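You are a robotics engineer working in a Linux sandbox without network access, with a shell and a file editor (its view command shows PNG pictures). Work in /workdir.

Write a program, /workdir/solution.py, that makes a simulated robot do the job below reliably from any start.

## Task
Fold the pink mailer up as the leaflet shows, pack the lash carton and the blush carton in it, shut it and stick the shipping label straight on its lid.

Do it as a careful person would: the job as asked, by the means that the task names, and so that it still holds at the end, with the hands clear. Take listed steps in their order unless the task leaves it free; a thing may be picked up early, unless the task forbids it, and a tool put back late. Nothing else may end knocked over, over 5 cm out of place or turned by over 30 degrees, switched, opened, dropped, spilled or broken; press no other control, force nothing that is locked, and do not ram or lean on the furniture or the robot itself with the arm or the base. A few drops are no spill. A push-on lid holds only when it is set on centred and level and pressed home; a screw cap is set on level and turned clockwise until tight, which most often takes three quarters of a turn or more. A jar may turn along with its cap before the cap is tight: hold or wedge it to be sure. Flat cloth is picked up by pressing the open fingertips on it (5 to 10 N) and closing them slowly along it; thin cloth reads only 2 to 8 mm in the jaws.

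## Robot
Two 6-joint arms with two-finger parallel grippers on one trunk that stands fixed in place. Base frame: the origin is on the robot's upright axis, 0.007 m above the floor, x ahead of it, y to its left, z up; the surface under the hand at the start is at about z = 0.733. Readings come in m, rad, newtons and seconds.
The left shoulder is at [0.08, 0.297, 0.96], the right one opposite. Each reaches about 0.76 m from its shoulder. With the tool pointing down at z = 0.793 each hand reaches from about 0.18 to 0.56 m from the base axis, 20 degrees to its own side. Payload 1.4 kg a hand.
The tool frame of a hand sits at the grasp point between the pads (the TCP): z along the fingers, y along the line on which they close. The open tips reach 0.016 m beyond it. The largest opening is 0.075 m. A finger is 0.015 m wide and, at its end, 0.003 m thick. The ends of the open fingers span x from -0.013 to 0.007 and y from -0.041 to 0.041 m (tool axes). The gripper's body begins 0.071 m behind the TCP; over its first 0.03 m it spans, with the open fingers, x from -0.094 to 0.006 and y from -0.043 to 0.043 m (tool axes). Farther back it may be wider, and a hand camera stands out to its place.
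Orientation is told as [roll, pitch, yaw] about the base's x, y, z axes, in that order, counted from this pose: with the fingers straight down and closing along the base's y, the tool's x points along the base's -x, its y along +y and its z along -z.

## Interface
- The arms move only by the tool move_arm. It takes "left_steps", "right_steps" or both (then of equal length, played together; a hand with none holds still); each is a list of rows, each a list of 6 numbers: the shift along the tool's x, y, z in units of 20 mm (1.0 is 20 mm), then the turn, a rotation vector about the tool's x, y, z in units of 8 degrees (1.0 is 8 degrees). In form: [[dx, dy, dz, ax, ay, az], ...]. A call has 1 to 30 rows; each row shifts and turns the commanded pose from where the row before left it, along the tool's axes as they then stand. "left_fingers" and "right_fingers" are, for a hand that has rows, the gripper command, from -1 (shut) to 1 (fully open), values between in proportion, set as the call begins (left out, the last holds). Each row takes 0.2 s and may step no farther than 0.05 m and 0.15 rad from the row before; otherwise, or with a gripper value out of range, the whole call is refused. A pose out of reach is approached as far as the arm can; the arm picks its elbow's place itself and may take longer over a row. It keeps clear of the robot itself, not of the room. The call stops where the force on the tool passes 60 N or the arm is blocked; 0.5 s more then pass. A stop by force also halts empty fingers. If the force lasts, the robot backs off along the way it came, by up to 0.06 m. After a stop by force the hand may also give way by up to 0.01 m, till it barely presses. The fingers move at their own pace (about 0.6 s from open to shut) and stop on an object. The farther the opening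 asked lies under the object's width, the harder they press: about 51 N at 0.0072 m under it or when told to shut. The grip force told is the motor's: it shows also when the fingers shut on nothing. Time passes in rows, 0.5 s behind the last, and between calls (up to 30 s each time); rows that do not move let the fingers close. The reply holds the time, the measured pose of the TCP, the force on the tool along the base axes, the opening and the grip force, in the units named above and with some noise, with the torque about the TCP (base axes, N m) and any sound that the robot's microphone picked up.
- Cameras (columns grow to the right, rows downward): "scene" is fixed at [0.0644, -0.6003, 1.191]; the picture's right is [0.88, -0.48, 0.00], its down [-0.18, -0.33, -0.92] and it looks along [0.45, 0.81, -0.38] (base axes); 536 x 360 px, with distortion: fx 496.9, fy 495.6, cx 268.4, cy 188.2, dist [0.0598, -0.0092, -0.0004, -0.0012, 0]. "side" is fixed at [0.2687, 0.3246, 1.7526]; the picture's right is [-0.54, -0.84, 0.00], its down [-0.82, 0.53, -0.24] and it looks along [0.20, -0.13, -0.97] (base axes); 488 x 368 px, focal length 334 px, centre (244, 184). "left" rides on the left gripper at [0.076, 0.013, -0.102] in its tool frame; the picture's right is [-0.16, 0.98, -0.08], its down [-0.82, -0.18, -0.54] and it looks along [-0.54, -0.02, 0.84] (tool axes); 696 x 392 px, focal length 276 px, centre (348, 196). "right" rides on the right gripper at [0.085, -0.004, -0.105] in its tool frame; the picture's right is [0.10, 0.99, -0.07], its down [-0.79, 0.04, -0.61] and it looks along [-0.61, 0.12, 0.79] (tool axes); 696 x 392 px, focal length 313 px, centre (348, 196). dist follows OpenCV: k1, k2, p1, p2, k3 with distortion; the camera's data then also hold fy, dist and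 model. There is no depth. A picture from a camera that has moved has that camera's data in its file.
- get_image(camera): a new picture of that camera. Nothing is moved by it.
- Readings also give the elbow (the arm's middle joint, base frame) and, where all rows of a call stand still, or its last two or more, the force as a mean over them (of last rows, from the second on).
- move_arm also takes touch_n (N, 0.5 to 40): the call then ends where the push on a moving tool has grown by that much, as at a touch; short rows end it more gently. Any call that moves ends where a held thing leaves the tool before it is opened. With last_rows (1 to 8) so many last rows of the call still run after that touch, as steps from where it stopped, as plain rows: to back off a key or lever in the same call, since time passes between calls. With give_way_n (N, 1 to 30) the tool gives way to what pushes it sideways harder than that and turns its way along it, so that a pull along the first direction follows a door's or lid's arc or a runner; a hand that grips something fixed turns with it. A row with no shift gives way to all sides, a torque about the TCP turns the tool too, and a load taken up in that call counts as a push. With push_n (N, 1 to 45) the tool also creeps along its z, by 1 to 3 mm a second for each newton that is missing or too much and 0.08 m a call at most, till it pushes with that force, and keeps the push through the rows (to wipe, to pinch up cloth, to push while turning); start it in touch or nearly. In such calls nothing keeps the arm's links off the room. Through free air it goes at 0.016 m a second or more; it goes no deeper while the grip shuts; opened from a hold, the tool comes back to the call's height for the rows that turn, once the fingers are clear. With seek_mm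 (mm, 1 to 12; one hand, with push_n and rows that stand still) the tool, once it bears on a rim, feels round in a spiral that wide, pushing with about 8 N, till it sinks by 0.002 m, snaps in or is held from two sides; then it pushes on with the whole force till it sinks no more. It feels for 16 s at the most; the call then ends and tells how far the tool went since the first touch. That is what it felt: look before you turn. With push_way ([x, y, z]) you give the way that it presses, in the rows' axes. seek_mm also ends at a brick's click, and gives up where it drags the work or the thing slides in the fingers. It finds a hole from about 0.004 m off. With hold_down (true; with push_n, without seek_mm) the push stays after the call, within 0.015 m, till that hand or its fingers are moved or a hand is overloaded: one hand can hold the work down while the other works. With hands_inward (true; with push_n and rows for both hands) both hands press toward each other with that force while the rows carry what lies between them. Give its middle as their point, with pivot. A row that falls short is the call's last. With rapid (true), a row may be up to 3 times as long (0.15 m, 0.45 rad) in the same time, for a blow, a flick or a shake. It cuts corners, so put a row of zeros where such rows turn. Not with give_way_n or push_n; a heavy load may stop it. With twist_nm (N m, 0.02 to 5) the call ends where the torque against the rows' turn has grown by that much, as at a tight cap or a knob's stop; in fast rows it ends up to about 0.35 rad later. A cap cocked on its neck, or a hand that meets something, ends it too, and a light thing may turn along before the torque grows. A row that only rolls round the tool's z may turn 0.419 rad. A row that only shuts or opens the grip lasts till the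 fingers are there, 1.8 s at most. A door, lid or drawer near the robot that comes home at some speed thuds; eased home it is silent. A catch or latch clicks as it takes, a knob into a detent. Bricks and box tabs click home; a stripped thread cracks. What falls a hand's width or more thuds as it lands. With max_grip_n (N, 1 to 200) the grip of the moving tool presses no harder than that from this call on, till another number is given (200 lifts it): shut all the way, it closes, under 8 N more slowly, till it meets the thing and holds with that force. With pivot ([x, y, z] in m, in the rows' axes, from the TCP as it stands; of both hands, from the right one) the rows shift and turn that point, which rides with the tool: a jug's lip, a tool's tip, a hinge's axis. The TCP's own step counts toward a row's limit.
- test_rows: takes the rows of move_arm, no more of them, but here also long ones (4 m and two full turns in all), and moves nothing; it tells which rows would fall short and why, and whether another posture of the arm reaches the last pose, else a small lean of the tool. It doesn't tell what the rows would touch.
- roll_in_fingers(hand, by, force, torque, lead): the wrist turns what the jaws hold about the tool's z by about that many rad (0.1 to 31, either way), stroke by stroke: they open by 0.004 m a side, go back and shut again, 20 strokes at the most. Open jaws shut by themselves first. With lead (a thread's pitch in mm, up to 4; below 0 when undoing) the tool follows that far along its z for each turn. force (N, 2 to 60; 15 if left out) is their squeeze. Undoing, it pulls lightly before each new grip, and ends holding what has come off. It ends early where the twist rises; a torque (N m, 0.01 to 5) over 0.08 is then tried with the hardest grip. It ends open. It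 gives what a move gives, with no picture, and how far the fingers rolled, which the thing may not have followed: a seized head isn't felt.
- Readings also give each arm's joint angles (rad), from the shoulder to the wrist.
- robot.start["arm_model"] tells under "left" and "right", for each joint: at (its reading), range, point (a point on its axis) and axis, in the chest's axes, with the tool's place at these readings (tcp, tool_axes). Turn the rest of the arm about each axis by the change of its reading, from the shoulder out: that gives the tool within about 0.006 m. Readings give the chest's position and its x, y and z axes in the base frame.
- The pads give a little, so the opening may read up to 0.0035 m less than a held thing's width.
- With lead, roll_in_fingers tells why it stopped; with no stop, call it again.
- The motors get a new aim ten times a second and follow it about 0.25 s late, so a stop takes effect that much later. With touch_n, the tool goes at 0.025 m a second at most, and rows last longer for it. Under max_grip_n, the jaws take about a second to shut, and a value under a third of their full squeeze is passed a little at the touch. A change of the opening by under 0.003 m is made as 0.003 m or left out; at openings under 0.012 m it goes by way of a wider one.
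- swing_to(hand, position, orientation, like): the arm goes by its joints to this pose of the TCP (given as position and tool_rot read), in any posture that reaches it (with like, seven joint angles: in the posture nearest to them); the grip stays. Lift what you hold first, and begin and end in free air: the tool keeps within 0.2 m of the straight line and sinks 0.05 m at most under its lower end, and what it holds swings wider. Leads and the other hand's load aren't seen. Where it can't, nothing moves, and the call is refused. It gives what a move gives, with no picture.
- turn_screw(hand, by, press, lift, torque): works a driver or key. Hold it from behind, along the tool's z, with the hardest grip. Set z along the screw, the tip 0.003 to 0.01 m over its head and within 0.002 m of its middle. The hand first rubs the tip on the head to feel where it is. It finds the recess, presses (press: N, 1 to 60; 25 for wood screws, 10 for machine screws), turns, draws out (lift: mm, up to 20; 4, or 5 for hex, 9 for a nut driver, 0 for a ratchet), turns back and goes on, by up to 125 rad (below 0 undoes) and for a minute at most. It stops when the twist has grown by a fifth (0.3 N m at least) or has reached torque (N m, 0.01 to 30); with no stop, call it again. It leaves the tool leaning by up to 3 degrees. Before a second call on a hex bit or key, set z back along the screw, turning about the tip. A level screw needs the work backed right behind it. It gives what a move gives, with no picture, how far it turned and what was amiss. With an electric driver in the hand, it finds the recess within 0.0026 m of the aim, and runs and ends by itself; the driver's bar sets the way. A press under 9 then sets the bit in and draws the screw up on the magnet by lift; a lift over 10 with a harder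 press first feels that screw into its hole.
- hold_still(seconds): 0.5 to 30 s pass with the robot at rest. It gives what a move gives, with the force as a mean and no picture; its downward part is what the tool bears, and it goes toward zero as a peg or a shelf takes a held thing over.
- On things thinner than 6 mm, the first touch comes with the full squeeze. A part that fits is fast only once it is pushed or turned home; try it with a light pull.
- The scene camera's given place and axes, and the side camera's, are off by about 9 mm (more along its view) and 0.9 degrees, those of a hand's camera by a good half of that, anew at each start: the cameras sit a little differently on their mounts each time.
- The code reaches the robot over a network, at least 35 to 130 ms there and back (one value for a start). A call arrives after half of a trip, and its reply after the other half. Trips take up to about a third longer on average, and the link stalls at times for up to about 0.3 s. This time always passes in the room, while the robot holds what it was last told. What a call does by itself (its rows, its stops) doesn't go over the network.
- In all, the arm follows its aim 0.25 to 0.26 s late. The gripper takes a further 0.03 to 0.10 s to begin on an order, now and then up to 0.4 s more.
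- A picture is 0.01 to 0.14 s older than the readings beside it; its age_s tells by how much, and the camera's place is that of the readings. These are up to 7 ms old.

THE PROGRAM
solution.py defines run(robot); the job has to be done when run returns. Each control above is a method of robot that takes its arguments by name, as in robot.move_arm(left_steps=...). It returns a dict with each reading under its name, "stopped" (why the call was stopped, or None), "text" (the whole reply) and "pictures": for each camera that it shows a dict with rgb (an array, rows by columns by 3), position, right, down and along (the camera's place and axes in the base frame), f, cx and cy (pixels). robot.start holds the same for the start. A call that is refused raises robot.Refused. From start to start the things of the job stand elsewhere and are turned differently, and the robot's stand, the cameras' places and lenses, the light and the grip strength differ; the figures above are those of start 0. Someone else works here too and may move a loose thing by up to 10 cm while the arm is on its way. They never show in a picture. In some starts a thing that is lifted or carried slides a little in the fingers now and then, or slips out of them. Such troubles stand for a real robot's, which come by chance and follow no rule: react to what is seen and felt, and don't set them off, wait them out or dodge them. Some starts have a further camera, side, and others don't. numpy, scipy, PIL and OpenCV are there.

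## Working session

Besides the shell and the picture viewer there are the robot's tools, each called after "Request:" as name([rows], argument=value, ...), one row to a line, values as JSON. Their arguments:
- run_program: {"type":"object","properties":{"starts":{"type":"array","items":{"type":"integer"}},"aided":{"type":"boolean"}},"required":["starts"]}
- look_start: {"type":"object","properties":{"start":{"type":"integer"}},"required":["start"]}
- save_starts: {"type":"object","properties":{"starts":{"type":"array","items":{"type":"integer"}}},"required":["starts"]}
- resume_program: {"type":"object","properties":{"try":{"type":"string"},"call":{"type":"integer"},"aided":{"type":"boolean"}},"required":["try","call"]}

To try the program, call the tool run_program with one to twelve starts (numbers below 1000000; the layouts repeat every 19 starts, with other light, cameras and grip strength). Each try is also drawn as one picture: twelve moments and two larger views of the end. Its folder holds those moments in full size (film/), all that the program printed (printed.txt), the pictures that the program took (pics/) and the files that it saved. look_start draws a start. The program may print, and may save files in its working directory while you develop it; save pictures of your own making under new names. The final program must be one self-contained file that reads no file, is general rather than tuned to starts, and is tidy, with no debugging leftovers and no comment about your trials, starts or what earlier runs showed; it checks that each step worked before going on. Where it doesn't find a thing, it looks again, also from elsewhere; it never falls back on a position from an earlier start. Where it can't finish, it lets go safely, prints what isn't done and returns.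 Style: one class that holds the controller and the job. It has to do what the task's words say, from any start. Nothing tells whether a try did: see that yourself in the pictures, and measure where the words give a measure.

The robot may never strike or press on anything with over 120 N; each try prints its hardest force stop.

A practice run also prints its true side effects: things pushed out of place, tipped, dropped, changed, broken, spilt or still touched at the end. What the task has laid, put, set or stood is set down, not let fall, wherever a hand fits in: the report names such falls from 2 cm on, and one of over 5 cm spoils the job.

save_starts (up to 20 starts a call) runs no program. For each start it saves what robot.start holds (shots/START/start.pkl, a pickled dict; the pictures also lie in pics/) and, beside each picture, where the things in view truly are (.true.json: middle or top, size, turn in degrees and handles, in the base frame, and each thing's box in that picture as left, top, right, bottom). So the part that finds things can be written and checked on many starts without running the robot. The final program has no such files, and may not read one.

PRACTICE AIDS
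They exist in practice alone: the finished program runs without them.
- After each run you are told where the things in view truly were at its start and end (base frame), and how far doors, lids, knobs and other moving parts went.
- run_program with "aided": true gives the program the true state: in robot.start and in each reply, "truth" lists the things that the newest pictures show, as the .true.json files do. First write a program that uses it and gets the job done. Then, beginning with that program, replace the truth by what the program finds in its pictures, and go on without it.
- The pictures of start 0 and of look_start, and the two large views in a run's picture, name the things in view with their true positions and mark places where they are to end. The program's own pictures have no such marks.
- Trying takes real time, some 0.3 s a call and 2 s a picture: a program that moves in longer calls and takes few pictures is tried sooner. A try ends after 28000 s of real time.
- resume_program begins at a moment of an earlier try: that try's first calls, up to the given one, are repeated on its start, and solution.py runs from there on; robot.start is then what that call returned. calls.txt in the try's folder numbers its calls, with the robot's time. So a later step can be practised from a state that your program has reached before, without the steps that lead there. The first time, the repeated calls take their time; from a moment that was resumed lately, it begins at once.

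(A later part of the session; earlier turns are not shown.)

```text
truly, parts that move: pink mailer front wall turns from 90 (shut) to 0 (open) degrees: 0 at the start, 0 to 125.9 on the way, 89.3 at the end; pink mailer left front ear turns from 90 (shut) to 0 (open) degrees: -0 at the start, -0 to 157.4 on the way, 89.5 at the end; pink mailer right front ear turns from 90 (shut) to 0 (open) degrees: -0 at the start, -2.4 to 165.9 on the way, 89.5 at the end; pink mailer right lid wing turns from 90 (shut) to 0 (open) degrees: 0 at the start, -0.1 to 165.4 on the way, 90.2 at the end; pink mailer left outer wall turns from 90 (shut) to 0 (open) degrees: -0 at the start, -10.8 to 90.4 on the way, 89.6 at the end; pink mailer left wall top turns from 90 (shut) to 0 (open) degrees: 0 at the start, 0 to 98.4 on the way, 86.7 at the end; pink mailer left inner wall turns from 90 (shut) to 0 (open) degrees: 0 at the start, 0 to 106.5 on the way, 92.7 at the end; pink mailer right outer wall turns from 90 (shut) to 0 (open) degrees: -0 at the start, -0.9 to 90.4 on the way, 89.6 at the end
The mailer is folded, packed, shut and labelled.

start 1010: the program ran to its end; ended at 793 s after 545 calls; force stops 0; side effects: none; picture: runs/134_start1010/film.png
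truly, at the start (base frame, m): pink mailer middle [0.447, 0.092, 0.732], turned -61.0 degrees; lash carton middle [0.367, 0.349, 0.739], turned -21.0 degrees; pink mailer inside top [0.45, 0.093, 0.733], turned -61.0 degrees; blush carton middle [0.655, 0.348, 0.739], turned 36.0 degrees; shipping label middle [0.482, -0.341, 0.805], turned -98.0 degrees; pink mailer right front ear middle [0.428, -0.055, 0.732], turned to -0.0 degrees (shut 90.0, open 0.0); pink mailer front wall middle [0.37, 0.05, 0.732], turned to 0.0 degrees (shut 90.0, open 0.0); pink mailer left inner wall middle [0.352, 0.266, 0.732], turned to 0.0 degrees (shut 90.0, open 0.0); pink mailer left wall top middle [0.368, 0.236, 0.732], turned to 0.0 degrees (shut 90.0, open 0.0); pink mailer left outer wall middle [0.385, 0.206, 0.732], turned to -0.0 degrees (shut 90.0, open 0.0); pink mailer left front ear middle [0.313, 0.155, 0.732], turned to -0.0 degrees (shut 90.0, open 0.0); pink mailer right outer wall middle [0.509, -0.023, 0.732], turned to -0.0 degrees (shut 90.0, open 0.0); pink mailer right wall top middle [0.526, -0.053, 0.732], turned to 0.0 degrees (shut 90.0, open 0.0); pink mailer right inner wall middle [0.542, -0.083, 0.732], turned to 0.0 degrees (shut 90.0, open 0.0); pink mailer left back ear middle [0.466, 0.238, 0.732], turned to 0.0 degrees (shut 90.0, open 0.0); pink mailer right back ear middle [0.58, 0.028, 0.732], turned to 0.0 degrees (shut 90.0, open 0.0)
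truly, at the end (base frame, m): shipping label middle [0.435, 0.038, 0.794], turned -88.0 degrees; pink mailer left wall top middle [0.431, 0.134, 0.795], turned to 86.3 degrees (shut 90.0, open 0.0); pink mailer left outer wall middle [0.431, 0.137, 0.763], turned to 89.6 degrees (shut 90.0, open 0.0); pink mailer left inner wall middle [0.431, 0.13, 0.764], turned to 93.1 degrees (shut 90.0, open 0.0); pink mailer right wall top middle [0.439, -0.056, 0.795], turned to 85.3 degrees (shut 90.0, open 0.0); pink mailer right outer wall middle [0.439, -0.06, 0.763], turned to 89.6 degrees (shut 90.0, open 0.0); pink mailer right inner wall middle [0.439, -0.052, 0.764], turned to 94.0 degrees (shut 90.0, open 0.0); pink mailer lid middle [0.436, 0.039, 0.792], turned to 91.5 degrees (shut 90.0, open 0.0); pink mailer tuck flap middle [0.381, 0.036, 0.762], turned to 88.1 degrees (shut 90.0, open 0.0); pink mailer front wall middle [0.378, 0.036, 0.763], turned to 89.3 degrees (shut 90.0, open 0.0); pink mailer back wall middle [0.491, 0.041, 0.763], turned to 90.9 degrees (shut 90.0, open 0.0); label feeder middle [0.522, -0.346, 0.768], turned -98.0 degrees
truly, parts that move: pink mailer right front ear turns from 90 (shut) to 0 (open) degrees: -0 at the start, -2.1 to 168.4 on the way, 89.5 at the end; pink mailer front wall turns from 90 (shut) to 0 (open) degrees: 0 at the start, 0 to 123.4 on the way, 89.3 at the end; pink mailer left inner wall turns from 90 (shut) to 0 (open) degrees: 0 at the start, 0 to 104.5 on the way, 93.1 at the end; pink mailer left wall top turns from 90 (shut) to 0 (open) degrees: 0 at the start, 0 to 98.1 on the way, 86.3 at the end; pink mailer left outer wall turns from 90 (shut) to 0 (open) degrees: -0 at the start, -11.4 to 90.4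 on the way, 89.6 at the end; pink mailer left front ear turns from 90 (shut) to 0 (open) degrees: -0 at the start, -0 to 156.9 on the way, 89.5 at the end; pink mailer right outer wall turns from 90 (shut) to 0 (open) degrees: -0 at the start, -1.7 to 90.4 on the way, 89.6 at the end; pink mailer right wall top turns from 90 (shut) to 0 (open) degrees: 0 at the start, 0 to 97.9 on the way, 85.3 at the end
The mailer is folded, packed, shut and labelled.

start 1011: the program ran to its end; ended at 833 s after 568 calls; force stops 0; side effects: none; picture: runs/134_start1011/film.png
truly, at the start (base frame, m): pink mailer middle [0.383, 0.061, 0.742], turned -61.0 degrees; lash carton middle [0.612, 0.335, 0.749], turned -119.0 degrees; pink mailer inside top [0.386, 0.063, 0.744], turned -61.0 degrees; blush carton middle [0.444, 0.355, 0.75], turned -107.0 degrees; shipping label middle [0.52, -0.219, 0.816], turned -123.0 degrees; pink mailer front wall middle [0.306, 0.019, 0.742], turned to 0.0 degrees (shut 90.0, open 0.0); pink mailer left inner wall middle [0.286, 0.235, 0.742], turned to 0.0 degrees (shut 90.0, open 0.0); pink mailer right front ear middle [0.365, -0.086, 0.742], turned to -0.0 degrees (shut 90.0, open 0.0); pink mailer left wall top middle [0.303, 0.205, 0.742], turned to 0.0 degrees (shut 90.0, open 0.0); pink mailer left outer wall middle [0.32, 0.175, 0.742], turned to -0.0 degrees (shut 90.0, open 0.0); pink mailer left back ear middle [0.4, 0.208, 0.742], turned to 0.0 degrees (shut 90.0, open 0.0); pink mailer left front ear middle [0.249, 0.124, 0.742], turned to -0.0 degrees (shut 90.0, open 0.0); pink mailer right outer wall middle [0.446, -0.052, 0.742], turned to -0.0 degrees (shut 90.0, open 0.0); pink mailer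 right wall top middle [0.463, -0.083, 0.742], turned to 0.0 degrees (shut 90.0, open 0.0); pink mailer left lid wing middle [0.482, 0.242, 0.742], turned to 0.0 degrees (shut 90.0, open 0.0); pink mailer right inner wall middle [0.479, -0.113, 0.742], turned to 0.0 degrees (shut 90.0, open 0.0)
truly, at the end (base frame, m): shipping label middle [0.439, 0.078, 0.805], turned -91.0 degrees; pink mailer left wall top middle [0.442, 0.171, 0.806], turned to 86.5 degrees (shut 90.0, open 0.0); pink mailer left outer wall middle [0.442, 0.174, 0.774], turned to 89.6 degrees (shut 90.0, open 0.0); pink mailer left inner wall middle [0.442, 0.167, 0.775], turned to 92.8 degrees (shut 90.0, open 0.0); pink mailer right wall top middle [0.438, -0.02, 0.806], turned to 88.1 degrees (shut 90.0, open 0.0); pink mailer right outer wall middle [0.438, -0.023, 0.774], turned to 89.6 degrees (shut 90.0, open 0.0); pink mailer right inner wall middle [0.438, -0.016, 0.775], turned to 91.3 degrees (shut 90.0, open 0.0); pink mailer lid middle [0.441, 0.076, 0.803], turned to 91.4 degrees (shut 90.0, open 0.0); label feeder middle [0.553, -0.241, 0.778], turned -123.0 degrees; pink mailer tuck flap middle [0.386, 0.077, 0.773], turned to 88.1 degrees (shut 90.0, open 0.0); pink mailer front wall middle [0.383, 0.077, 0.774], turned to 89.3 degrees (shut 90.0, open 0.0); pink mailer back wall middle [0.496, 0.075, 0.774], turned to 91.0 degrees (shut 90.0, open 0.0); mailer leaflet middle [0.796, 0.146, 0.874], turned -88.0 degrees; wax strip box middle [0.806, 0.46, 0.816], turned -48.0 degrees
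truly, parts that move: pink mailer front wall turns from 90 (shut) to 0 (open) degrees: 0 at the start, 0 to 122.7 on the way, 89.3 at the end; pink mailer left inner wall turns from 90 (shut) to 0 (open) degrees: 0 at the start, -0.2 to 107.6 on the way, 92.8 at the end; pink mailer right front ear turns from 90 (shut) to 0 (open) degrees: -0 at the start, -1.5 to 170.6 on the way, 89.5 at the end; pink mailer left wall top turns from 90 (shut) to 0 (open) degrees: 0 at the start, -0.2 to 98.2 on the way, 86.5 at the end; pink mailer left outer wall turns from 90 (shut) to 0 (open) degrees: -0 at the start, -7.6 to 90.4 on the way, 89.6 at the end; pink mailer left back ear turns from 90 (shut) to 0 (open) degrees: 0 at the start, -78.6 to 172 on the way, 89.5 at the end; pink mailer left front ear turns from 90 (shut) to 0 (open) degrees: -0 at the start, -0 to 157.3 on the way, 89.5 at the end; pink mailer right outer wall turns from 90 (shut) to 0 (open) degrees: -0 at the start, -1.4 to 90.4 on the way, 89.6 at the end
The mailer is folded, packed, shut and labelled.

start 1012: the program ran to its end; ended at 1030 s after 731 calls; force stops 0; side effects: none; picture: runs/134_start1012/film.png
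truly, at the start (base frame, m): pink mailer middle [0.424, 0.062, 0.737], turned 134.0 degrees; lash carton middle [0.475, 0.383, 0.744], turned 7.0 degrees; pink mailer inside top [0.421, 0.06, 0.738], turned 134.0 degrees; blush carton middle [0.636, 0.342, 0.745], turned -109.0 degrees; shipping label middle [0.467, -0.302, 0.81], turned -67.0 degrees; pink mailer lid middle [0.299, -0.06, 0.737], turned to -0.0 degrees (shut 90.0, open 0.0); pink mailer tuck flap middle [0.24, -0.118, 0.737], turned to -0.0 degrees (shut 90.0, open 0.0); pink mailer right lid wing middle [0.222, 0.019, 0.737], turned to 0.0 degrees (shut 90.0, open 0.0); pink mailer back wall middle [0.361, 0.001, 0.737], turned to -0.0 degrees (shut 90.0, open 0.0); pink mailer right back ear middle [0.278, 0.087, 0.737], turned to 0.0 degrees (shut 90.0, open 0.0); pink mailer left lid wing middle [0.376, -0.139, 0.737], turned to 0.0 degrees (shut 90.0, open 0.0); pink mailer left back ear middle [0.446, -0.084, 0.737], turned to 0.0 degrees (shut 90.0, open 0.0); pink mailer right outer wall middle [0.333, 0.155, 0.737], turned to -0.0 degrees (shut 90.0, open 0.0); pink mailer right wall top middle [0.308, 0.18, 0.737], turned to -0.0 degrees (shut 90.0, open 0.0); pink mailer left outer wall middle [0.515, -0.03, 0.737], turned to -0.0 degrees (shut 90.0, open 0.0); pink mailer right inner wall middle [0.284, 0.204, 0.737], turned to 0.0 degrees (shut 90.0, open 0.0)
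truly, at the end (base frame, m): shipping label middle [0.485, 0.159, 0.799], turned -59.0 degrees; pink mailer left wall top middle [0.433, 0.241, 0.8], turned to 85.3 degrees (shut 90.0, open 0.0); pink mailer left outer wall middle [0.432, 0.244, 0.769], turned to 89.6 degrees (shut 90.0, open 0.0); pink mailer left inner wall middle [0.435, 0.237, 0.769], turned to 94.0 degrees (shut 90.0, open 0.0); pink mailer right wall top middle [0.528, 0.076, 0.8], turned to 87.5 degrees (shut 90.0, open 0.0); pink mailer lid middle [0.481, 0.159, 0.797], turned to 91.4 degrees (shut 90.0, open 0.0); pink mailer back wall middle [0.529, 0.186, 0.768], turned to 91.0 degrees (shut 90.0, open 0.0); label feeder middle [0.504, -0.286, 0.773], turned -67.0 degrees; pink mailer right outer wall middle [0.53, 0.073, 0.769], turned to 89.6 degrees (shut 90.0, open 0.0); pink mailer right inner wall middle [0.527, 0.079, 0.769], turned to 91.9 degrees (shut 90.0, open 0.0); pink mailer front wall middle [0.432, 0.13, 0.768], turned to 89.4 degrees (shut 90.0, open 0.0); pink mailer tuck flap middle [0.434, 0.131, 0.767], turned to 88.1 degrees (shut 90.0, open 0.0); mailer leaflet middle [0.796, 0.034, 0.868], turned -91.0 degrees
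truly, parts that move: pink mailer lid turns from 90 (shut) to 0 (open) degrees: -0 at the start, -68.4 to 91.5 on the way, 91.4 at the end; pink mailer tuck flap turns from 90 (shut) to 0 (open) degrees: -0 at the start, -0 to 121.7 on the way, 88.1 at the end; pink mailer right lid wing turns from 90 (shut) to 0 (open) degrees: 0 at the start, 0 to 160.2 on the way, 89 at the end; pink mailer back wall turns from 90 (shut) to 0 (open) degrees: -0 at the start, -0 to 160.2 on the way, 91 at the end; pink mailer right back ear turns from 90 (shut) to 0 (open) degrees: 0 at the start, -77.6 to 170.6 on the way, 89.5 at the end; pink mailer left lid wing turns from 90 (shut) to 0 (open) degrees: 0 at the start, 0 to 155.9 on the way, 89.1 at the end; pink mailer left back ear turns from 90 (shut) to 0 (open) degrees: 0 at the start, -77.6 to 172 on the way, 89.5 at the end; pink mailer right outer wall turns from 90 (shut) to 0 (open) degrees: -0 at the start, -2.3 to 90.4 on the way, 89.6 at the end
Trouble while shutting the lid: the tuck flap did not stay in.
Trouble while shutting the lid: the tuck flap did not stay in.
The mailer is folded, packed, shut and labelled.

start 1016: the program ran to its end; ended at 841 s after 587 calls; force stops 0; side effects: none; picture: runs/134_start1016/film.png
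truly, at the start (base frame, m): pink mailer middle [0.439, 0.037, 0.74], turned -90.0 degrees; lash carton middle [0.579, 0.375, 0.748], turned 176.0 degrees; pink mailer inside top [0.443, 0.037, 0.742], turned -90.0 degrees; blush carton middle [0.628, 0.262, 0.748], turned -131.0 degrees; shipping label middle [0.562, -0.211, 0.814], turned -124.0 degrees; pink mailer left front ear middle [0.353, 0.157, 0.74], turned to -0.0 degrees (shut 90.0, open 0.0); pink mailer right front ear middle [0.353, -0.083, 0.74], turned to -0.0 degrees (shut 90.0, open 0.0); pink mailer left wall top middle [0.439, 0.202, 0.74], turned to 0.0 degrees (shut 90.0, open 0.0); pink mailer left inner wall middle [0.439, 0.236, 0.74], turned to 0.0 degrees (shut 90.0, open 0.0); pink mailer front wall middle [0.352, 0.037, 0.74], turned to 0.0 degrees (shut 90.0, open 0.0); pink mailer left outer wall middle [0.439, 0.167, 0.74], turned to -0.0 degrees (shut 90.0, open 0.0); pink mailer right outer wall middle [0.44, -0.093, 0.74], turned to -0.0 degrees (shut 90.0, open 0.0); pink mailer right wall top middle [0.44, -0.128, 0.74], turned to 0.0 degrees (shut 90.0, open 0.0); pink mailer right inner wall middle [0.44, -0.162, 0.74], turned to 0.0 degrees (shut 90.0, open 0.0); pink mailer left back ear middle [0.526, 0.157, 0.74], turned to 0.0 degrees (shut 90.0, open 0.0); pink mailer right back ear middle [0.526, -0.083, 0.74], turned to 0.0 degrees (shut 90.0, open 0.0)
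truly, at the end (base frame, m): shipping label middle [0.443, 0.039, 0.803], turned -88.0 degrees; pink mailer left wall top middle [0.442, 0.132, 0.804], turned to 86.8 degrees (shut 90.0, open 0.0); pink mailer left inner wall middle [0.442, 0.128, 0.773], turned to 92.6 degrees (shut 90.0, open 0.0); pink mailer right wall top middle [0.446, -0.059, 0.804], turned to 88.9 degrees (shut 90.0, open 0.0); pink mailer right outer wall middle [0.446, -0.062, 0.772], turned to 89.6 degrees (shut 90.0, open 0.0); pink mailer right lid wing middle [0.447, -0.051, 0.778], turned to 89.1 degrees (shut 90.0, open 0.0); pink mailer right inner wall middle [0.446, -0.055, 0.773], turned to 90.4 degrees (shut 90.0, open 0.0); pink mailer lid middle [0.444, 0.036, 0.801], turned to 91.5 degrees (shut 90.0, open 0.0); pink mailer tuck flap middle [0.39, 0.035, 0.771], turned to 88.1 degrees (shut 90.0, open 0.0); pink mailer front wall middle [0.387, 0.035, 0.772], turned to 89.3 degrees (shut 90.0, open 0.0); pink mailer back wall middle [0.5, 0.038, 0.772], turned to 90.9 degrees (shut 90.0, open 0.0); label feeder middle [0.596, -0.233, 0.776], turned -124.0 degrees
truly, parts that move: pink mailer left front ear turns from 90 (shut) to 0 (open) degrees: -0 at the start, -0 to 158.6 on the way, 89.5 at the end; pink mailer right front ear turns from 90 (shut) to 0 (open) degrees: -0 at the start, -1.1 to 170.1 on the way, 89.5 at the end; pink mailer left wall top turns from 90 (shut) to 0 (open) degrees: 0 at the start, 0 to 98 on the way, 86.8 at the end; pink mailer left inner wall turns from 90 (shut) to 0 (open) degrees: 0 at the start, 0 to 107.7 on the way, 92.6 at the end; pink mailer front wall turns from 90 (shut) to 0 (open) degrees: 0 at the start, 0 to 124.7 on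 the way, 89.3 at the end; pink mailer left outer wall turns from 90 (shut) to 0 (open) degrees: -0 at the start, -4.6 to 90.4 on the way, 89.6 at the end; pink mailer right outer wall turns from 90 (shut) to 0 (open) degrees: -0 at the start, -2 to 90.4 on the way, 89.6 at the end; pink mailer right wall top turns from 90 (shut) to 0 (open) degrees: 0 at the start, 0 to 97.6 on the way, 88.9 at the end
The mailer is folded, packed, shut and labelled.

start 1017: the program ran to its end; ended at 805 s after 566 calls; force stops 0; side effects: none; picture: runs/134_start1017/film.png
truly, at the start (base frame, m): pink mailer middle [0.301, 0.164, 0.749], turned -108.0 degrees; lash carton middle [0.575, 0.371, 0.756], turned 18.0 degrees; pink mailer inside top [0.305, 0.163, 0.751], turned -108.0 degrees; blush carton middle [0.356, 0.461, 0.757], turned -146.0 degrees; shipping label middle [0.512, -0.244, 0.823], turned -78.0 degrees; pink mailer right wall top middle [0.25, 0.007, 0.749], turned to 0.0 degrees (shut 90.0, open 0.0); pink mailer left front ear middle [0.256, 0.305, 0.749], turned to -0.0 degrees (shut 90.0, open 0.0); pink mailer right inner wall middle [0.239, -0.025, 0.749], turned to 0.0 degrees (shut 90.0, open 0.0); pink mailer right outer wall middle [0.26, 0.04, 0.749], turned to -0.0 degrees (shut 90.0, open 0.0); pink mailer right back ear middle [0.346, 0.023, 0.749], turned to 0.0 degrees (shut 90.0, open 0.0); pink mailer left outer wall middle [0.341, 0.288, 0.749], turned to -0.0 degrees (shut 90.0, open 0.0); pink mailer left wall top middle [0.352, 0.321, 0.749], turned to 0.0 degrees (shut 90.0, open 0.0); pink mailer front wall middle [0.217, 0.191, 0.749], turned to 0.0 degrees (shut 90.0, open 0.0); pink mailer left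 inner wall middle [0.363, 0.353, 0.749], turned to 0.0 degrees (shut 90.0, open 0.0); pink mailer right front ear middle [0.181, 0.077, 0.749], turned to -0.0 degrees (shut 90.0, open 0.0); pink mailer right lid wing middle [0.433, 0.005, 0.749], turned to 0.0 degrees (shut 90.0, open 0.0)
truly, at the end (base frame, m): shipping label middle [0.444, 0.053, 0.812], turned -88.0 degrees; pink mailer left wall top middle [0.442, 0.147, 0.812], turned to 87.8 degrees (shut 90.0, open 0.0); pink mailer left outer wall middle [0.442, 0.15, 0.781], turned to 89.6 degrees (shut 90.0, open 0.0); pink mailer left inner wall middle [0.442, 0.143, 0.782], turned to 91.5 degrees (shut 90.0, open 0.0); pink mailer right wall top middle [0.447, -0.044, 0.812], turned to 87.3 degrees (shut 90.0, open 0.0); pink mailer right outer wall middle [0.447, -0.047, 0.781], turned to 89.6 degrees (shut 90.0, open 0.0); pink mailer right inner wall middle [0.447, -0.04, 0.782], turned to 92.0 degrees (shut 90.0, open 0.0); pink mailer right lid wing middle [0.448, -0.036, 0.787], turned to 89.6 degrees (shut 90.0, open 0.0); pink mailer lid middle [0.445, 0.052, 0.81], turned to 91.5 degrees (shut 90.0, open 0.0); label feeder middle [0.552, -0.235, 0.785], turned -78.0 degrees; pink mailer tuck flap middle [0.391, 0.05, 0.78], turned to 88.1 degrees (shut 90.0, open 0.0); pink mailer front wall middle [0.388, 0.05, 0.781], turned to 89.4 degrees (shut 90.0, open 0.0); pink mailer back wall middle [0.501, 0.053, 0.781], turned to 90.9 degrees (shut 90.0, open 0.0); mailer leaflet middle [0.761, -0.002, 0.88], turned -88.0 degrees; wax strip box middle [0.799, 0.441, 0.821], turned -63.0 degrees
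truly, parts that move: pink mailer right wall top turns from 90 (shut) to 0 (open) degrees: 0 at the start, 0 to 97.9 on the way, 87.3 at the end; pink mailer left front ear turns from 90 (shut) to 0 (open) degrees: -0 at the start, -0 to 157.9 on the way, 89.5 at the end; pink mailer right inner wall turns from 90 (shut) to 0 (open) degrees: 0 at the start, -0.1 to 105.4 on the way, 92 at the end; pink mailer right outer wall turns from 90 (shut) to 0 (open) degrees: -0 at the start, -2.1 to 90.4 on the way, 89.6 at the end; pink mailer right back ear turns from 90 (shut) to 0 (open) degrees: 0 at the start, -43.7 to 170 on the way, 89.5 at the end; pink mailer left outer wall turns from 90 (shut) to 0 (open) degrees: -0 at the start, -7.3 to 90.4 on the way, 89.6 at the end; pink mailer left wall top turns from 90 (shut) to 0 (open) degrees: 0 at the start, 0 to 98.7 on the way, 87.8 at the end; pink mailer front wall turns from 90 (shut) to 0 (open) degrees: 0 at the start, 0 to 124.9 on the way, 89.4 at the end
The mailer is folded, packed, shut and labelled.

start 1019: the program ran to its end; ended at 854 s after 577 calls; force stops 0; side effects: none; picture: runs/134_start1019/film.png
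truly, at the start (base frame, m): pink mailer middle [0.431, -0.052, 0.739], turned -104.0 degrees; lash carton middle [0.59, 0.329, 0.746], turned -130.0 degrees; pink mailer inside top [0.435, -0.053, 0.741], turned -104.0 degrees; blush carton middle [0.572, 0.235, 0.747], turned -6.0 degrees; shipping label middle [0.515, -0.459, 0.813], turned -136.0 degrees; pink mailer right front ear middle [0.318, -0.147, 0.739], turned to -0.0 degrees (shut 90.0, open 0.0); pink mailer right outer wall middle [0.4, -0.178, 0.739], turned to -0.0 degrees (shut 90.0, open 0.0); pink mailer right wall top middle [0.391, -0.212, 0.739], turned to 0.0 degrees (shut 90.0, open 0.0); pink mailer right inner wall middle [0.383, -0.245, 0.739], turned to 0.0 degrees (shut 90.0, open 0.0); pink mailer front wall middle [0.346, -0.031, 0.739], turned to 0.0 degrees (shut 90.0, open 0.0); pink mailer right back ear middle [0.486, -0.19, 0.739], turned to 0.0 degrees (shut 90.0, open 0.0); pink mailer back wall middle [0.517, -0.074, 0.739], turned to -0.0 degrees (shut 90.0, open 0.0); pink mailer left front ear middle [0.377, 0.085, 0.739], turned to -0.0 degrees (shut 90.0, open 0.0); pink mailer left outer wall middle [0.463, 0.074, 0.739], turned to -0.0 degrees (shut 90.0, open 0.0); pink mailer right lid wing middle [0.574, -0.202, 0.739], turned to 0.0 degrees (shut 90.0, open 0.0); pink mailer lid middle [0.601, -0.095, 0.739], turned to -0.0 degrees (shut 90.0, open 0.0)
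truly, at the end (base frame, m): shipping label middle [0.435, 0.038, 0.802], turned -90.0 degrees; pink mailer left wall top middle [0.438, 0.13, 0.803], turned to 85.3 degrees (shut 90.0, open 0.0); pink mailer left outer wall middle [0.438, 0.134, 0.771], turned to 89.6 degrees (shut 90.0, open 0.0); pink mailer right wall top middle [0.434, -0.06, 0.802], turned to 85.9 degrees (shut 90.0, open 0.0); pink mailer left lid wing middle [0.439, 0.122, 0.777], turned to 91.7 degrees (shut 90.0, open 0.0); pink mailer right outer wall middle [0.434, -0.063, 0.771], turned to 89.6 degrees (shut 90.0, open 0.0); pink mailer right inner wall middle [0.434, -0.056, 0.772], turned to 93.4 degrees (shut 90.0, open 0.0); pink mailer right lid wing middle [0.435, -0.052, 0.777], turned to 89.1 degrees (shut 90.0, open 0.0); pink mailer lid middle [0.437, 0.035, 0.8], turned to 91.4 degrees (shut 90.0, open 0.0); pink mailer front wall middle [0.379, 0.036, 0.77], turned to 89.3 degrees (shut 90.0, open 0.0); pink mailer tuck flap middle [0.382, 0.036, 0.769], turned to 88.2 degrees (shut 90.0, open 0.0); pink mailer back wall middle [0.492, 0.034, 0.771], turned to 91.0 degrees (shut 90.0, open 0.0); label feeder middle [0.544, -0.488, 0.775], turned -136.0 degrees
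truly, parts that move: pink mailer right front ear turns from 90 (shut) to 0 (open) degrees: -0 at the start, -1.1 to 169 on the way, 89.5 at the end; pink mailer right outer wall turns from 90 (shut) to 0 (open) degrees: -0 at the start, -1.4 to 90.4 on the way, 89.6 at the end; pink mailer right wall top turns from 90 (shut) to 0 (open) degrees: 0 at the start, 0 to 98.6 on the way, 85.9 at the end; pink mailer right inner wall turns from 90 (shut) to 0 (open) degrees: 0 at the start, 0 to 109.5 on the way, 93.4 at the end; pink mailer front wall turns from 90 (shut) to 0 (open) degrees: 0 at the start, 0 to 120.7 on the way, 89.3 at the end; pink mailer right back ear turns from 90 (shut) to 0 (open) degrees: 0 at the start, -45.3 to 167.5 on the way, 89.5 at the end; pink mailer back wall turns from 90 (shut) to 0 (open) degrees: -0 at the start, -0 to 162.7 on the way, 91 at the end; pink mailer left front ear turns from 90 (shut) to 0 (open) degrees: -0 at the start, -0 to 154.8 on the way, 89.5 at the end
The mailer is folded, packed, shut and labelled.

start 1020: the program ran to its end; ended at 930 s after 638 calls; force stops 0; side effects: none; picture: runs/134_start1020/film.png
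truly, at the start (base frame, m): pink mailer middle [0.391, 0.144, 0.737], turned -127.0 degrees; lash carton middle [0.452, 0.528, 0.744], turned 107.0 degrees; pink mailer inside top [0.395, 0.142, 0.739], turned -127.0 degrees; blush carton middle [0.398, 0.433, 0.745], turned -50.0 degrees; shipping label middle [0.56, -0.177, 0.811], turned -73.0 degrees; pink mailer right wall top middle [0.291, 0.013, 0.737], turned to 0.0 degrees (shut 90.0, open 0.0); pink mailer right inner wall middle [0.27, -0.014, 0.737], turned to 0.0 degrees (shut 90.0, open 0.0); pink mailer right outer wall middle [0.312, 0.041, 0.737], turned to -0.0 degrees (shut 90.0, open 0.0); pink mailer right front ear middle [0.25, 0.101, 0.737], turned to -0.0 degrees (shut 90.0, open 0.0); pink mailer left front ear middle [0.396, 0.292, 0.737], turned to -0.0 degrees (shut 90.0, open 0.0); pink mailer right back ear middle [0.387, -0.004, 0.737], turned to 0.0 degrees (shut 90.0, open 0.0); pink mailer left wall top middle [0.492, 0.275, 0.737], turned to 0.0 degrees (shut 90.0, open 0.0); pink mailer left inner wall middle [0.512, 0.302, 0.737], turned to 0.0 degrees (shut 90.0, open 0.0); pink mailer left outer wall middle [0.47, 0.247, 0.737], turned to -0.0 degrees (shut 90.0, open 0.0); pink mailer front wall middle [0.322, 0.197, 0.737], turned to 0.0 degrees (shut 90.0, open 0.0); pink mailer right lid wing middle [0.463, -0.05, 0.737], turned to 0.0 degrees (shut 90.0, open 0.0)
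truly, at the end (base frame, m): shipping label middle [0.407, 0.118, 0.8], turned -83.0 degrees; pink mailer left wall top middle [0.397, 0.208, 0.801], turned to 86.0 degrees (shut 90.0, open 0.0); pink mailer left inner wall middle [0.398, 0.204, 0.77], turned to 93.3 degrees (shut 90.0, open 0.0); pink mailer right wall top middle [0.422, 0.019, 0.801], turned to 86.1 degrees (shut 90.0, open 0.0); pink mailer right outer wall middle [0.423, 0.016, 0.769], turned to 89.6 degrees (shut 90.0, open 0.0); pink mailer right inner wall middle [0.422, 0.023, 0.77], turned to 93.2 degrees (shut 90.0, open 0.0); pink mailer right lid wing middle [0.422, 0.027, 0.775], turned to 89.1 degrees (shut 90.0, open 0.0); pink mailer lid middle [0.41, 0.113, 0.798], turned to 91.4 degrees (shut 90.0, open 0.0); pink mailer back wall middle [0.465, 0.121, 0.769], turned to 91.0 degrees (shut 90.0, open 0.0); pink mailer tuck flap middle [0.356, 0.106, 0.768], turned to 88.2 degrees (shut 90.0, open 0.0); pink mailer front wall middle [0.353, 0.106, 0.769], turned to 89.3 degrees (shut 90.0, open 0.0); label feeder middle [0.599, -0.166, 0.773], turned -73.0 degrees; mailer leaflet middle [0.792, 0.203, 0.869], turned -81.0 degrees
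truly, parts that move: pink mailer right wall top turns from 90 (shut) to 0 (open) degrees: 0 at the start, 0 to 98.7 on the way, 86.1 at the end; pink mailer right inner wall turns from 90 (shut) to 0 (open) degrees: 0 at the start, 0 to 107.4 on the way, 93.2 at the end; pink mailer right outer wall turns from 90 (shut) to 0 (open) degrees: -0 at the start, -1 to 90.4 on the way, 89.6 at the end; pink mailer right front ear turns from 90 (shut) to 0 (open) degrees: -0 at the start, -1.5 to 170.3 on the way, 89.5 at the end; pink mailer left front ear turns from 90 (shut) to 0 (open) degrees: -0 at the start, -0 to 159.2 on the way, 89.5 at the end; pink mailer right back ear turns from 90 (shut) to 0 (open) degrees: 0 at the start, -44.7 to 169.5 on the way, 89.5 at the end; pink mailer left wall top turns from 90 (shut) to 0 (open) degrees: 0 at the start, -0.1 to 98.4 on the way, 86 at the end; pink mailer left inner wall turns from 90 (shut) to 0 (open) degrees: 0 at the start, -0.1 to 108.4 on the way, 93.3 at the end
Trouble while laying the blank out: stopped in row 4 (right hand): the arm was blocked; the commanded pose is now the measured one.
Trouble while laying the blank out: stopped in row 2 (right hand): the arm was blocked (hand on something outside); the commanded pose is now the measured one.
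The mailer is folded, packed, shut and labelled.

start 1021: the program ran to its end; ended at 799 s after 551 calls; force stops 0; side effects: none; picture: runs/134_start1021/film.png
truly, at the start (base frame, m): pink mailer middle [0.401, 0.072, 0.741], turned -77.0 degrees; lash carton middle [0.481, 0.36, 0.748], turned -154.0 degrees; pink mailer inside top [0.405, 0.073, 0.742], turned -77.0 degrees; blush carton middle [0.652, 0.398, 0.748], turned 136.0 degrees; shipping label middle [0.524, -0.24, 0.815], turned -49.0 degrees; pink mailer right front ear middle [0.343, -0.064, 0.741], turned to -0.0 degrees (shut 90.0, open 0.0); pink mailer front wall middle [0.316, 0.053, 0.741], turned to 0.0 degrees (shut 90.0, open 0.0); pink mailer right outer wall middle [0.429, -0.055, 0.741], turned to -0.0 degrees (shut 90.0, open 0.0); pink mailer right wall top middle [0.437, -0.089, 0.741], turned to 0.0 degrees (shut 90.0, open 0.0); pink mailer right inner wall middle [0.444, -0.122, 0.741], turned to 0.0 degrees (shut 90.0, open 0.0); pink mailer left front ear middle [0.291, 0.171, 0.741], turned to -0.0 degrees (shut 90.0, open 0.0); pink mailer right back ear middle [0.512, -0.026, 0.741], turned to 0.0 degrees (shut 90.0, open 0.0); pink mailer back wall middle [0.487, 0.091, 0.741], turned to -0.0 degrees (shut 90.0, open 0.0); pink mailer left inner wall middle [0.358, 0.267, 0.741], turned to 0.0 degrees (shut 90.0, open 0.0); pink mailer left outer wall middle [0.373, 0.199, 0.741], turned to -0.0 degrees (shut 90.0, open 0.0); pink mailer left wall top middle [0.366, 0.233, 0.741], turned to 0.0 degrees (shut 90.0, open 0.0)
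truly, at the end (base frame, m): shipping label middle [0.456, 0.074, 0.803], turned -90.0 degrees; pink mailer left wall top middle [0.462, 0.168, 0.804], turned to 86.5 degrees (shut 90.0, open 0.0); pink mailer left inner wall middle [0.462, 0.164, 0.773], turned to 92.9 degrees (shut 90.0, open 0.0); pink mailer right wall top middle [0.461, -0.023, 0.804], turned to 89.5 degrees (shut 90.0, open 0.0); pink mailer right outer wall middle [0.461, -0.026, 0.773], turned to 89.6 degrees (shut 90.0, open 0.0); pink mailer right inner wall middle [0.461, -0.019, 0.773], turned to 89.8 degrees (shut 90.0, open 0.0); pink mailer lid middle [0.462, 0.073, 0.802], turned to 91.4 degrees (shut 90.0, open 0.0); label feeder middle [0.555, -0.213, 0.777], turned -48.0 degrees; pink mailer tuck flap middle [0.407, 0.073, 0.771], turned to 88.2 degrees (shut 90.0, open 0.0); pink mailer front wall middle [0.404, 0.073, 0.772], turned to 89.3 degrees (shut 90.0, open 0.0); pink mailer back wall middle [0.517, 0.072, 0.773], turned to 91.0 degrees (shut 90.0, open 0.0); mailer leaflet middle [0.84, 0.108, 0.872], turned -96.0 degrees
truly, parts that move: pink mailer right front ear turns from 90 (shut) to 0 (open) degrees: -0 at the start, -1.5 to 170.5 on the way, 89.5 at the end; pink mailer front wall turns from 90 (shut) to 0 (open) degrees: 0 at the start, 0 to 122.8 on the way, 89.3 at the end; pink mailer right outer wall turns from 90 (shut) to 0 (open) degrees: -0 at the start, -1.6 to 90.4 on the way, 89.6 at the end; pink mailer right wall top turns from 90 (shut) to 0 (open) degrees: 0 at the start, 0 to 97.6 on the way, 89.5 at the end; pink mailer right inner wall turns from 90 (shut) to 0 (open) degrees: 0 at the start, 0 to 106.2 on the way, 89.8 at the end; pink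 mailer left front ear turns from 90 (shut) to 0 (open) degrees: -0 at the start, -0 to 157.3 on the way, 89.5 at the end; pink mailer right back ear turns from 90 (shut) to 0 (open) degrees: 0 at the start, -75.9 to 170.8 on the way, 89.5 at the end; pink mailer back wall turns from 90 (shut) to 0 (open) degrees: -0 at the start, -0 to 160.4 on the way, 91 at the end
The mailer is folded, packed, shut and labelled.

start 1025: the program ran to its end; ended at 815 s after 583 calls; force stops 0; side effects: none; picture: runs/134_start1025/film.png
truly, at the start (base frame, m): pink mailer middle [0.401, -0.124, 0.732], turned -99.0 degrees; lash carton middle [0.479, 0.153, 0.739], turned 37.0 degrees; pink mailer inside top [0.405, -0.125, 0.733], turned -99.0 degrees; blush carton middle [0.557, 0.27, 0.74], turned -18.0 degrees; shipping label middle [0.446, -0.536, 0.805], turned -91.0 degrees; pink mailer left front ear middle [0.334, 0.008, 0.732], turned to -0.0 degrees (shut 90.0, open 0.0); pink mailer left inner wall middle [0.432, 0.073, 0.732], turned to 0.0 degrees (shut 90.0, open 0.0); pink mailer left wall top middle [0.427, 0.039, 0.732], turned to 0.0 degrees (shut 90.0, open 0.0); pink mailer left outer wall middle [0.421, 0.004, 0.732], turned to -0.0 degrees (shut 90.0, open 0.0); pink mailer front wall middle [0.314, -0.11, 0.732], turned to 0.0 degrees (shut 90.0, open 0.0); pink mailer right front ear middle [0.296, -0.229, 0.732], turned to -0.0 degrees (shut 90.0, open 0.0); pink mailer right outer wall middle [0.38, -0.252, 0.732], turned to -0.0 degrees (shut 90.0, open 0.0); pink mailer right wall top middle [0.375, -0.287, 0.732], turned to 0.0 degrees (shut 90.0, open 0.0); pink mailer left back ear middle [0.505, -0.019,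 0.732], turned to 0.0 degrees (shut 90.0, open 0.0); pink mailer right inner wall middle [0.369, -0.321, 0.732], turned to 0.0 degrees (shut 90.0, open 0.0); pink mailer back wall middle [0.488, -0.138, 0.732], turned to -0.0 degrees (shut 90.0, open 0.0)
truly, at the end (base frame, m): shipping label middle [0.424, 0.024, 0.794], turned -88.0 degrees; pink mailer left wall top middle [0.423, 0.121, 0.795], turned to 86.5 degrees (shut 90.0, open 0.0); pink mailer left inner wall middle [0.423, 0.117, 0.764], turned to 92.9 degrees (shut 90.0, open 0.0); pink mailer right wall top middle [0.424, -0.07, 0.795], turned to 86.3 degrees (shut 90.0, open 0.0); pink mailer right outer wall middle [0.424, -0.073, 0.763], turned to 89.6 degrees (shut 90.0, open 0.0); pink mailer right inner wall middle [0.424, -0.066, 0.764], turned to 93.0 degrees (shut 90.0, open 0.0); pink mailer right lid wing middle [0.425, -0.062, 0.769], turned to 89.1 degrees (shut 90.0, open 0.0); pink mailer lid middle [0.424, 0.025, 0.792], turned to 91.4 degrees (shut 90.0, open 0.0); pink mailer tuck flap middle [0.37, 0.025, 0.762], turned to 88.1 degrees (shut 90.0, open 0.0); pink mailer front wall middle [0.367, 0.025, 0.763], turned to 89.3 degrees (shut 90.0, open 0.0); pink mailer back wall middle [0.479, 0.025, 0.763], turned to 91.0 degrees (shut 90.0, open 0.0); label feeder middle [0.487, -0.538, 0.768], turned -91.0 degrees
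truly, parts that move: pink mailer left front ear turns from 90 (shut) to 0 (open) degrees: -0 at the start, -0 to 160 on the way, 89.5 at the end; pink mailer left inner wall turns from 90 (shut) to 0 (open) degrees: 0 at the start, 0 to 105.7 on the way, 92.9 at the end; pink mailer left wall top turns from 90 (shut) to 0 (open) degrees: 0 at the start, 0 to 98.1 on the way, 86.5 at the end; pink mailer left outer wall turns from 90 (shut) to 0 (open) degrees: -0 at the start, -7.8 to 90.4 on the way, 89.6 at the end; pink mailer front wall turns from 90 (shut) to 0 (open) degrees: 0 at the start, 0 to 121 on the way, 89.3 at the end; pink mailer right front ear turns from 90 (shut) to 0 (open) degrees: -0 at the start, -2.1 to 170.6 on the way, 89.5 at the end; pink mailer right outer wall turns from 90 (shut) to 0 (open) degrees: -0 at the start, -1.4 to 90.4 on the way, 89.6 at the end; pink mailer right wall top turns from 90 (shut) to 0 (open) degrees: 0 at the start, 0 to 97.5 on the way, 86.3 at the end
The mailer is folded, packed, shut and labelled.
```

```bash
cd /workdir && cp solution.py final_134.py && ls runs/134_start1007 && ls runs/134_start1007/pics | grep png | tail -50 | tr '\n' ' ' && tail -90 runs/134_start1007/calls.txt | cut -c1-150 | head -60
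```

```text
calls.txt
film
film.png
pics
printed.txt
solution.py
449_scene.png 450_side.png 463_left.png 464_right.png 465_scene.png 466_side.png 473_left.png 474_right.png 475_scene.png 476_side.png 481_left.png 482_right.png 483_scene.png 484_side.png 490_left.png 491_right.png 492_scene.png 493_side.png 505_left.png 506_right.png 507_scene.png 508_side.png 518_left.png 519_right.png 520_scene.png 521_side.png 526_left.png 527_right.png 528_scene.png 529_side.png 550_left.png 551_right.png 552_scene.png 553_side.png 563_left.png 564_right.png 565_scene.png 566_side.png 587_left.png 588_right.png 589_scene.png 590_side.png 603_left.png 604_right.png 605_scene.png 606_side.png 619_left.png 620_right.png 621_scene.png 622_side.png 504 742.3 s move_arm
505 743.3 s move_arm
506 745.2 s move_arm
507 746.6 s move_arm
508 748.3 s move_arm
509 751.2 s move_arm
510 751.3 s get_image
511 751.5 s get_image
512 751.7 s get_image
513 751.9 s get_image
514 754.4 s move_arm
515 755.4 s move_arm
516 756.4 s move_arm
517 757.9 s move_arm
518 759.1 s move_arm
519 760.2 s move_arm
520 761.2 s move_arm
521 762.9 s move_arm
522 763.9 s move_arm
523 764.0 s get_image
524 764.2 s get_image
525 764.4 s get_image
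526 764.6 s get_image
527 770.0 s move_arm
528 770.9 s move_arm
529 771.7 s move_arm
530 772.6 s move_arm
531 773.6 s move_arm
532 774.4 s move_arm
533 775.5 s move_arm
534 776.5 s move_arm
535 777.5 s move_arm
536 778.6 s move_arm
537 779.8 s move_arm
538 783.9 s move_arm
539 784.7 s move_arm
540 786.4 s move_arm
541 787.6 s move_arm
542 788.7 s move_arm
543 790.5 s move_arm
544 792.0 s move_arm
545 793.6 s move_arm
546 796.5 s move_arm
547 796.6 s get_image
548 796.9 s get_image
549 797.0 s get_image
550 797.2 s get_image
551 803.0 s move_arm
552 810.7 s hold_still
553 812.7 s move_arm
554 813.9 s move_arm
555 815.0 s move_arm
556 816.0 s move_arm
557 817.1 s move_arm
558 818.5 s move_arm
559 819.6 s move_arm
560 820.6 s move_arm
561 823.1 s move_arm
562 824.1 s move_arm
563 824.3 s get_image
```

```bash
cd /workdir && cat > mont.py <<'E'
"""mont.py out cols width run name... : montage of a run's pictures"""
import sys,cv2,numpy as np
out,cols,w,run=sys.argv[1],int(sys.argv[2]),int(sys.argv[3]),sys.argv[4]; I=[]
for n in sys.argv[5:]:
    if '_start' in n: run=n; continue
    n,_,c=n.partition(':'); im=cv2.imread(f'runs/{run}/{n if "/" in n else "pics/"+n}.png')
    if c: a,b,cc,d=map(int,c.split(',')); im=im[b:d,a:cc]
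    h=int(w*.6); s=min(w/im.shape[1],h/im.shape[0]); im=cv2.resize(im,None,fx=s,fy=s,interpolation=cv2.INTER_CUBIC); o=np.zeros((h,w,3),np.uint8); o[:im.shape[0],:im.shape[1]]=im[:h,:w]
    cv2.putText(o,n,(4,14),0,.5,(0,255,255),1); I.append(o)
while len(I)%cols: I.append(I[0]*0)
cv2.imwrite(out,np.vstack([np.hstack(I[i:i+cols]) for i in range(0,len(I),cols)]))
E
python3 mont.py v/a1.png 3 560 134_start1007 526_left 527_right 528_scene 550_left 551_right 552_scene 563_left 564_right 565_scene
```

```text
(no output)
```

View /workdir/v/a1.png

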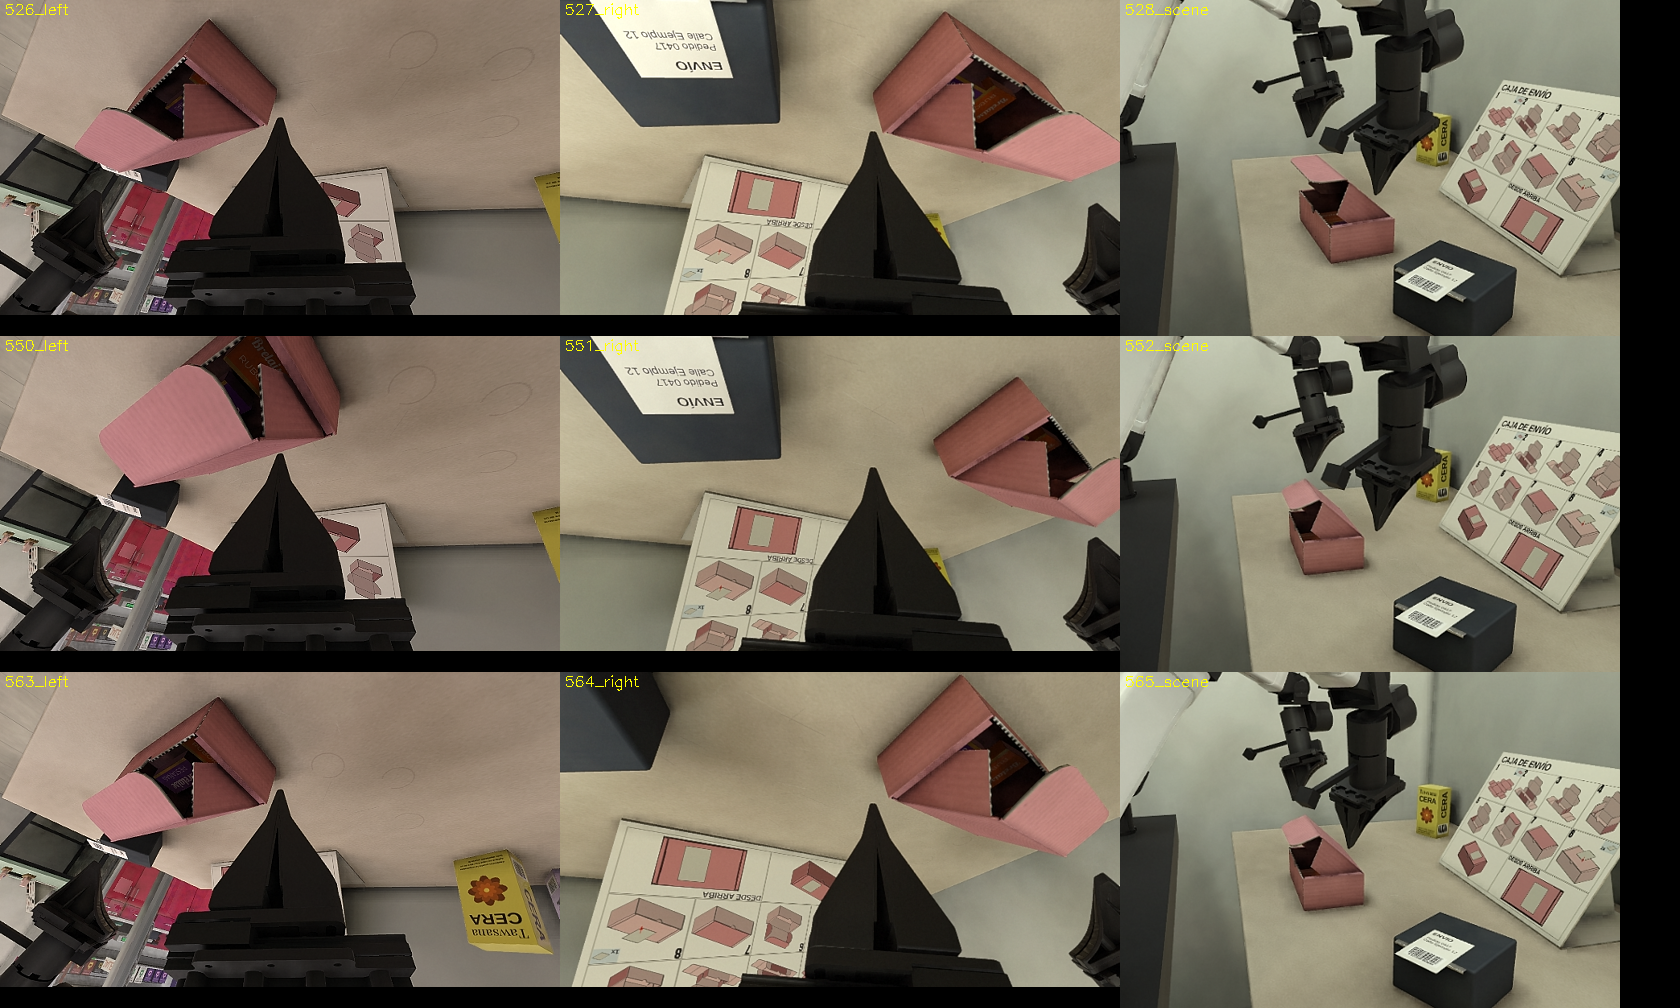

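```bash
cd /workdir && ./b.sh 99 && echo ok
```

```text
ok
```

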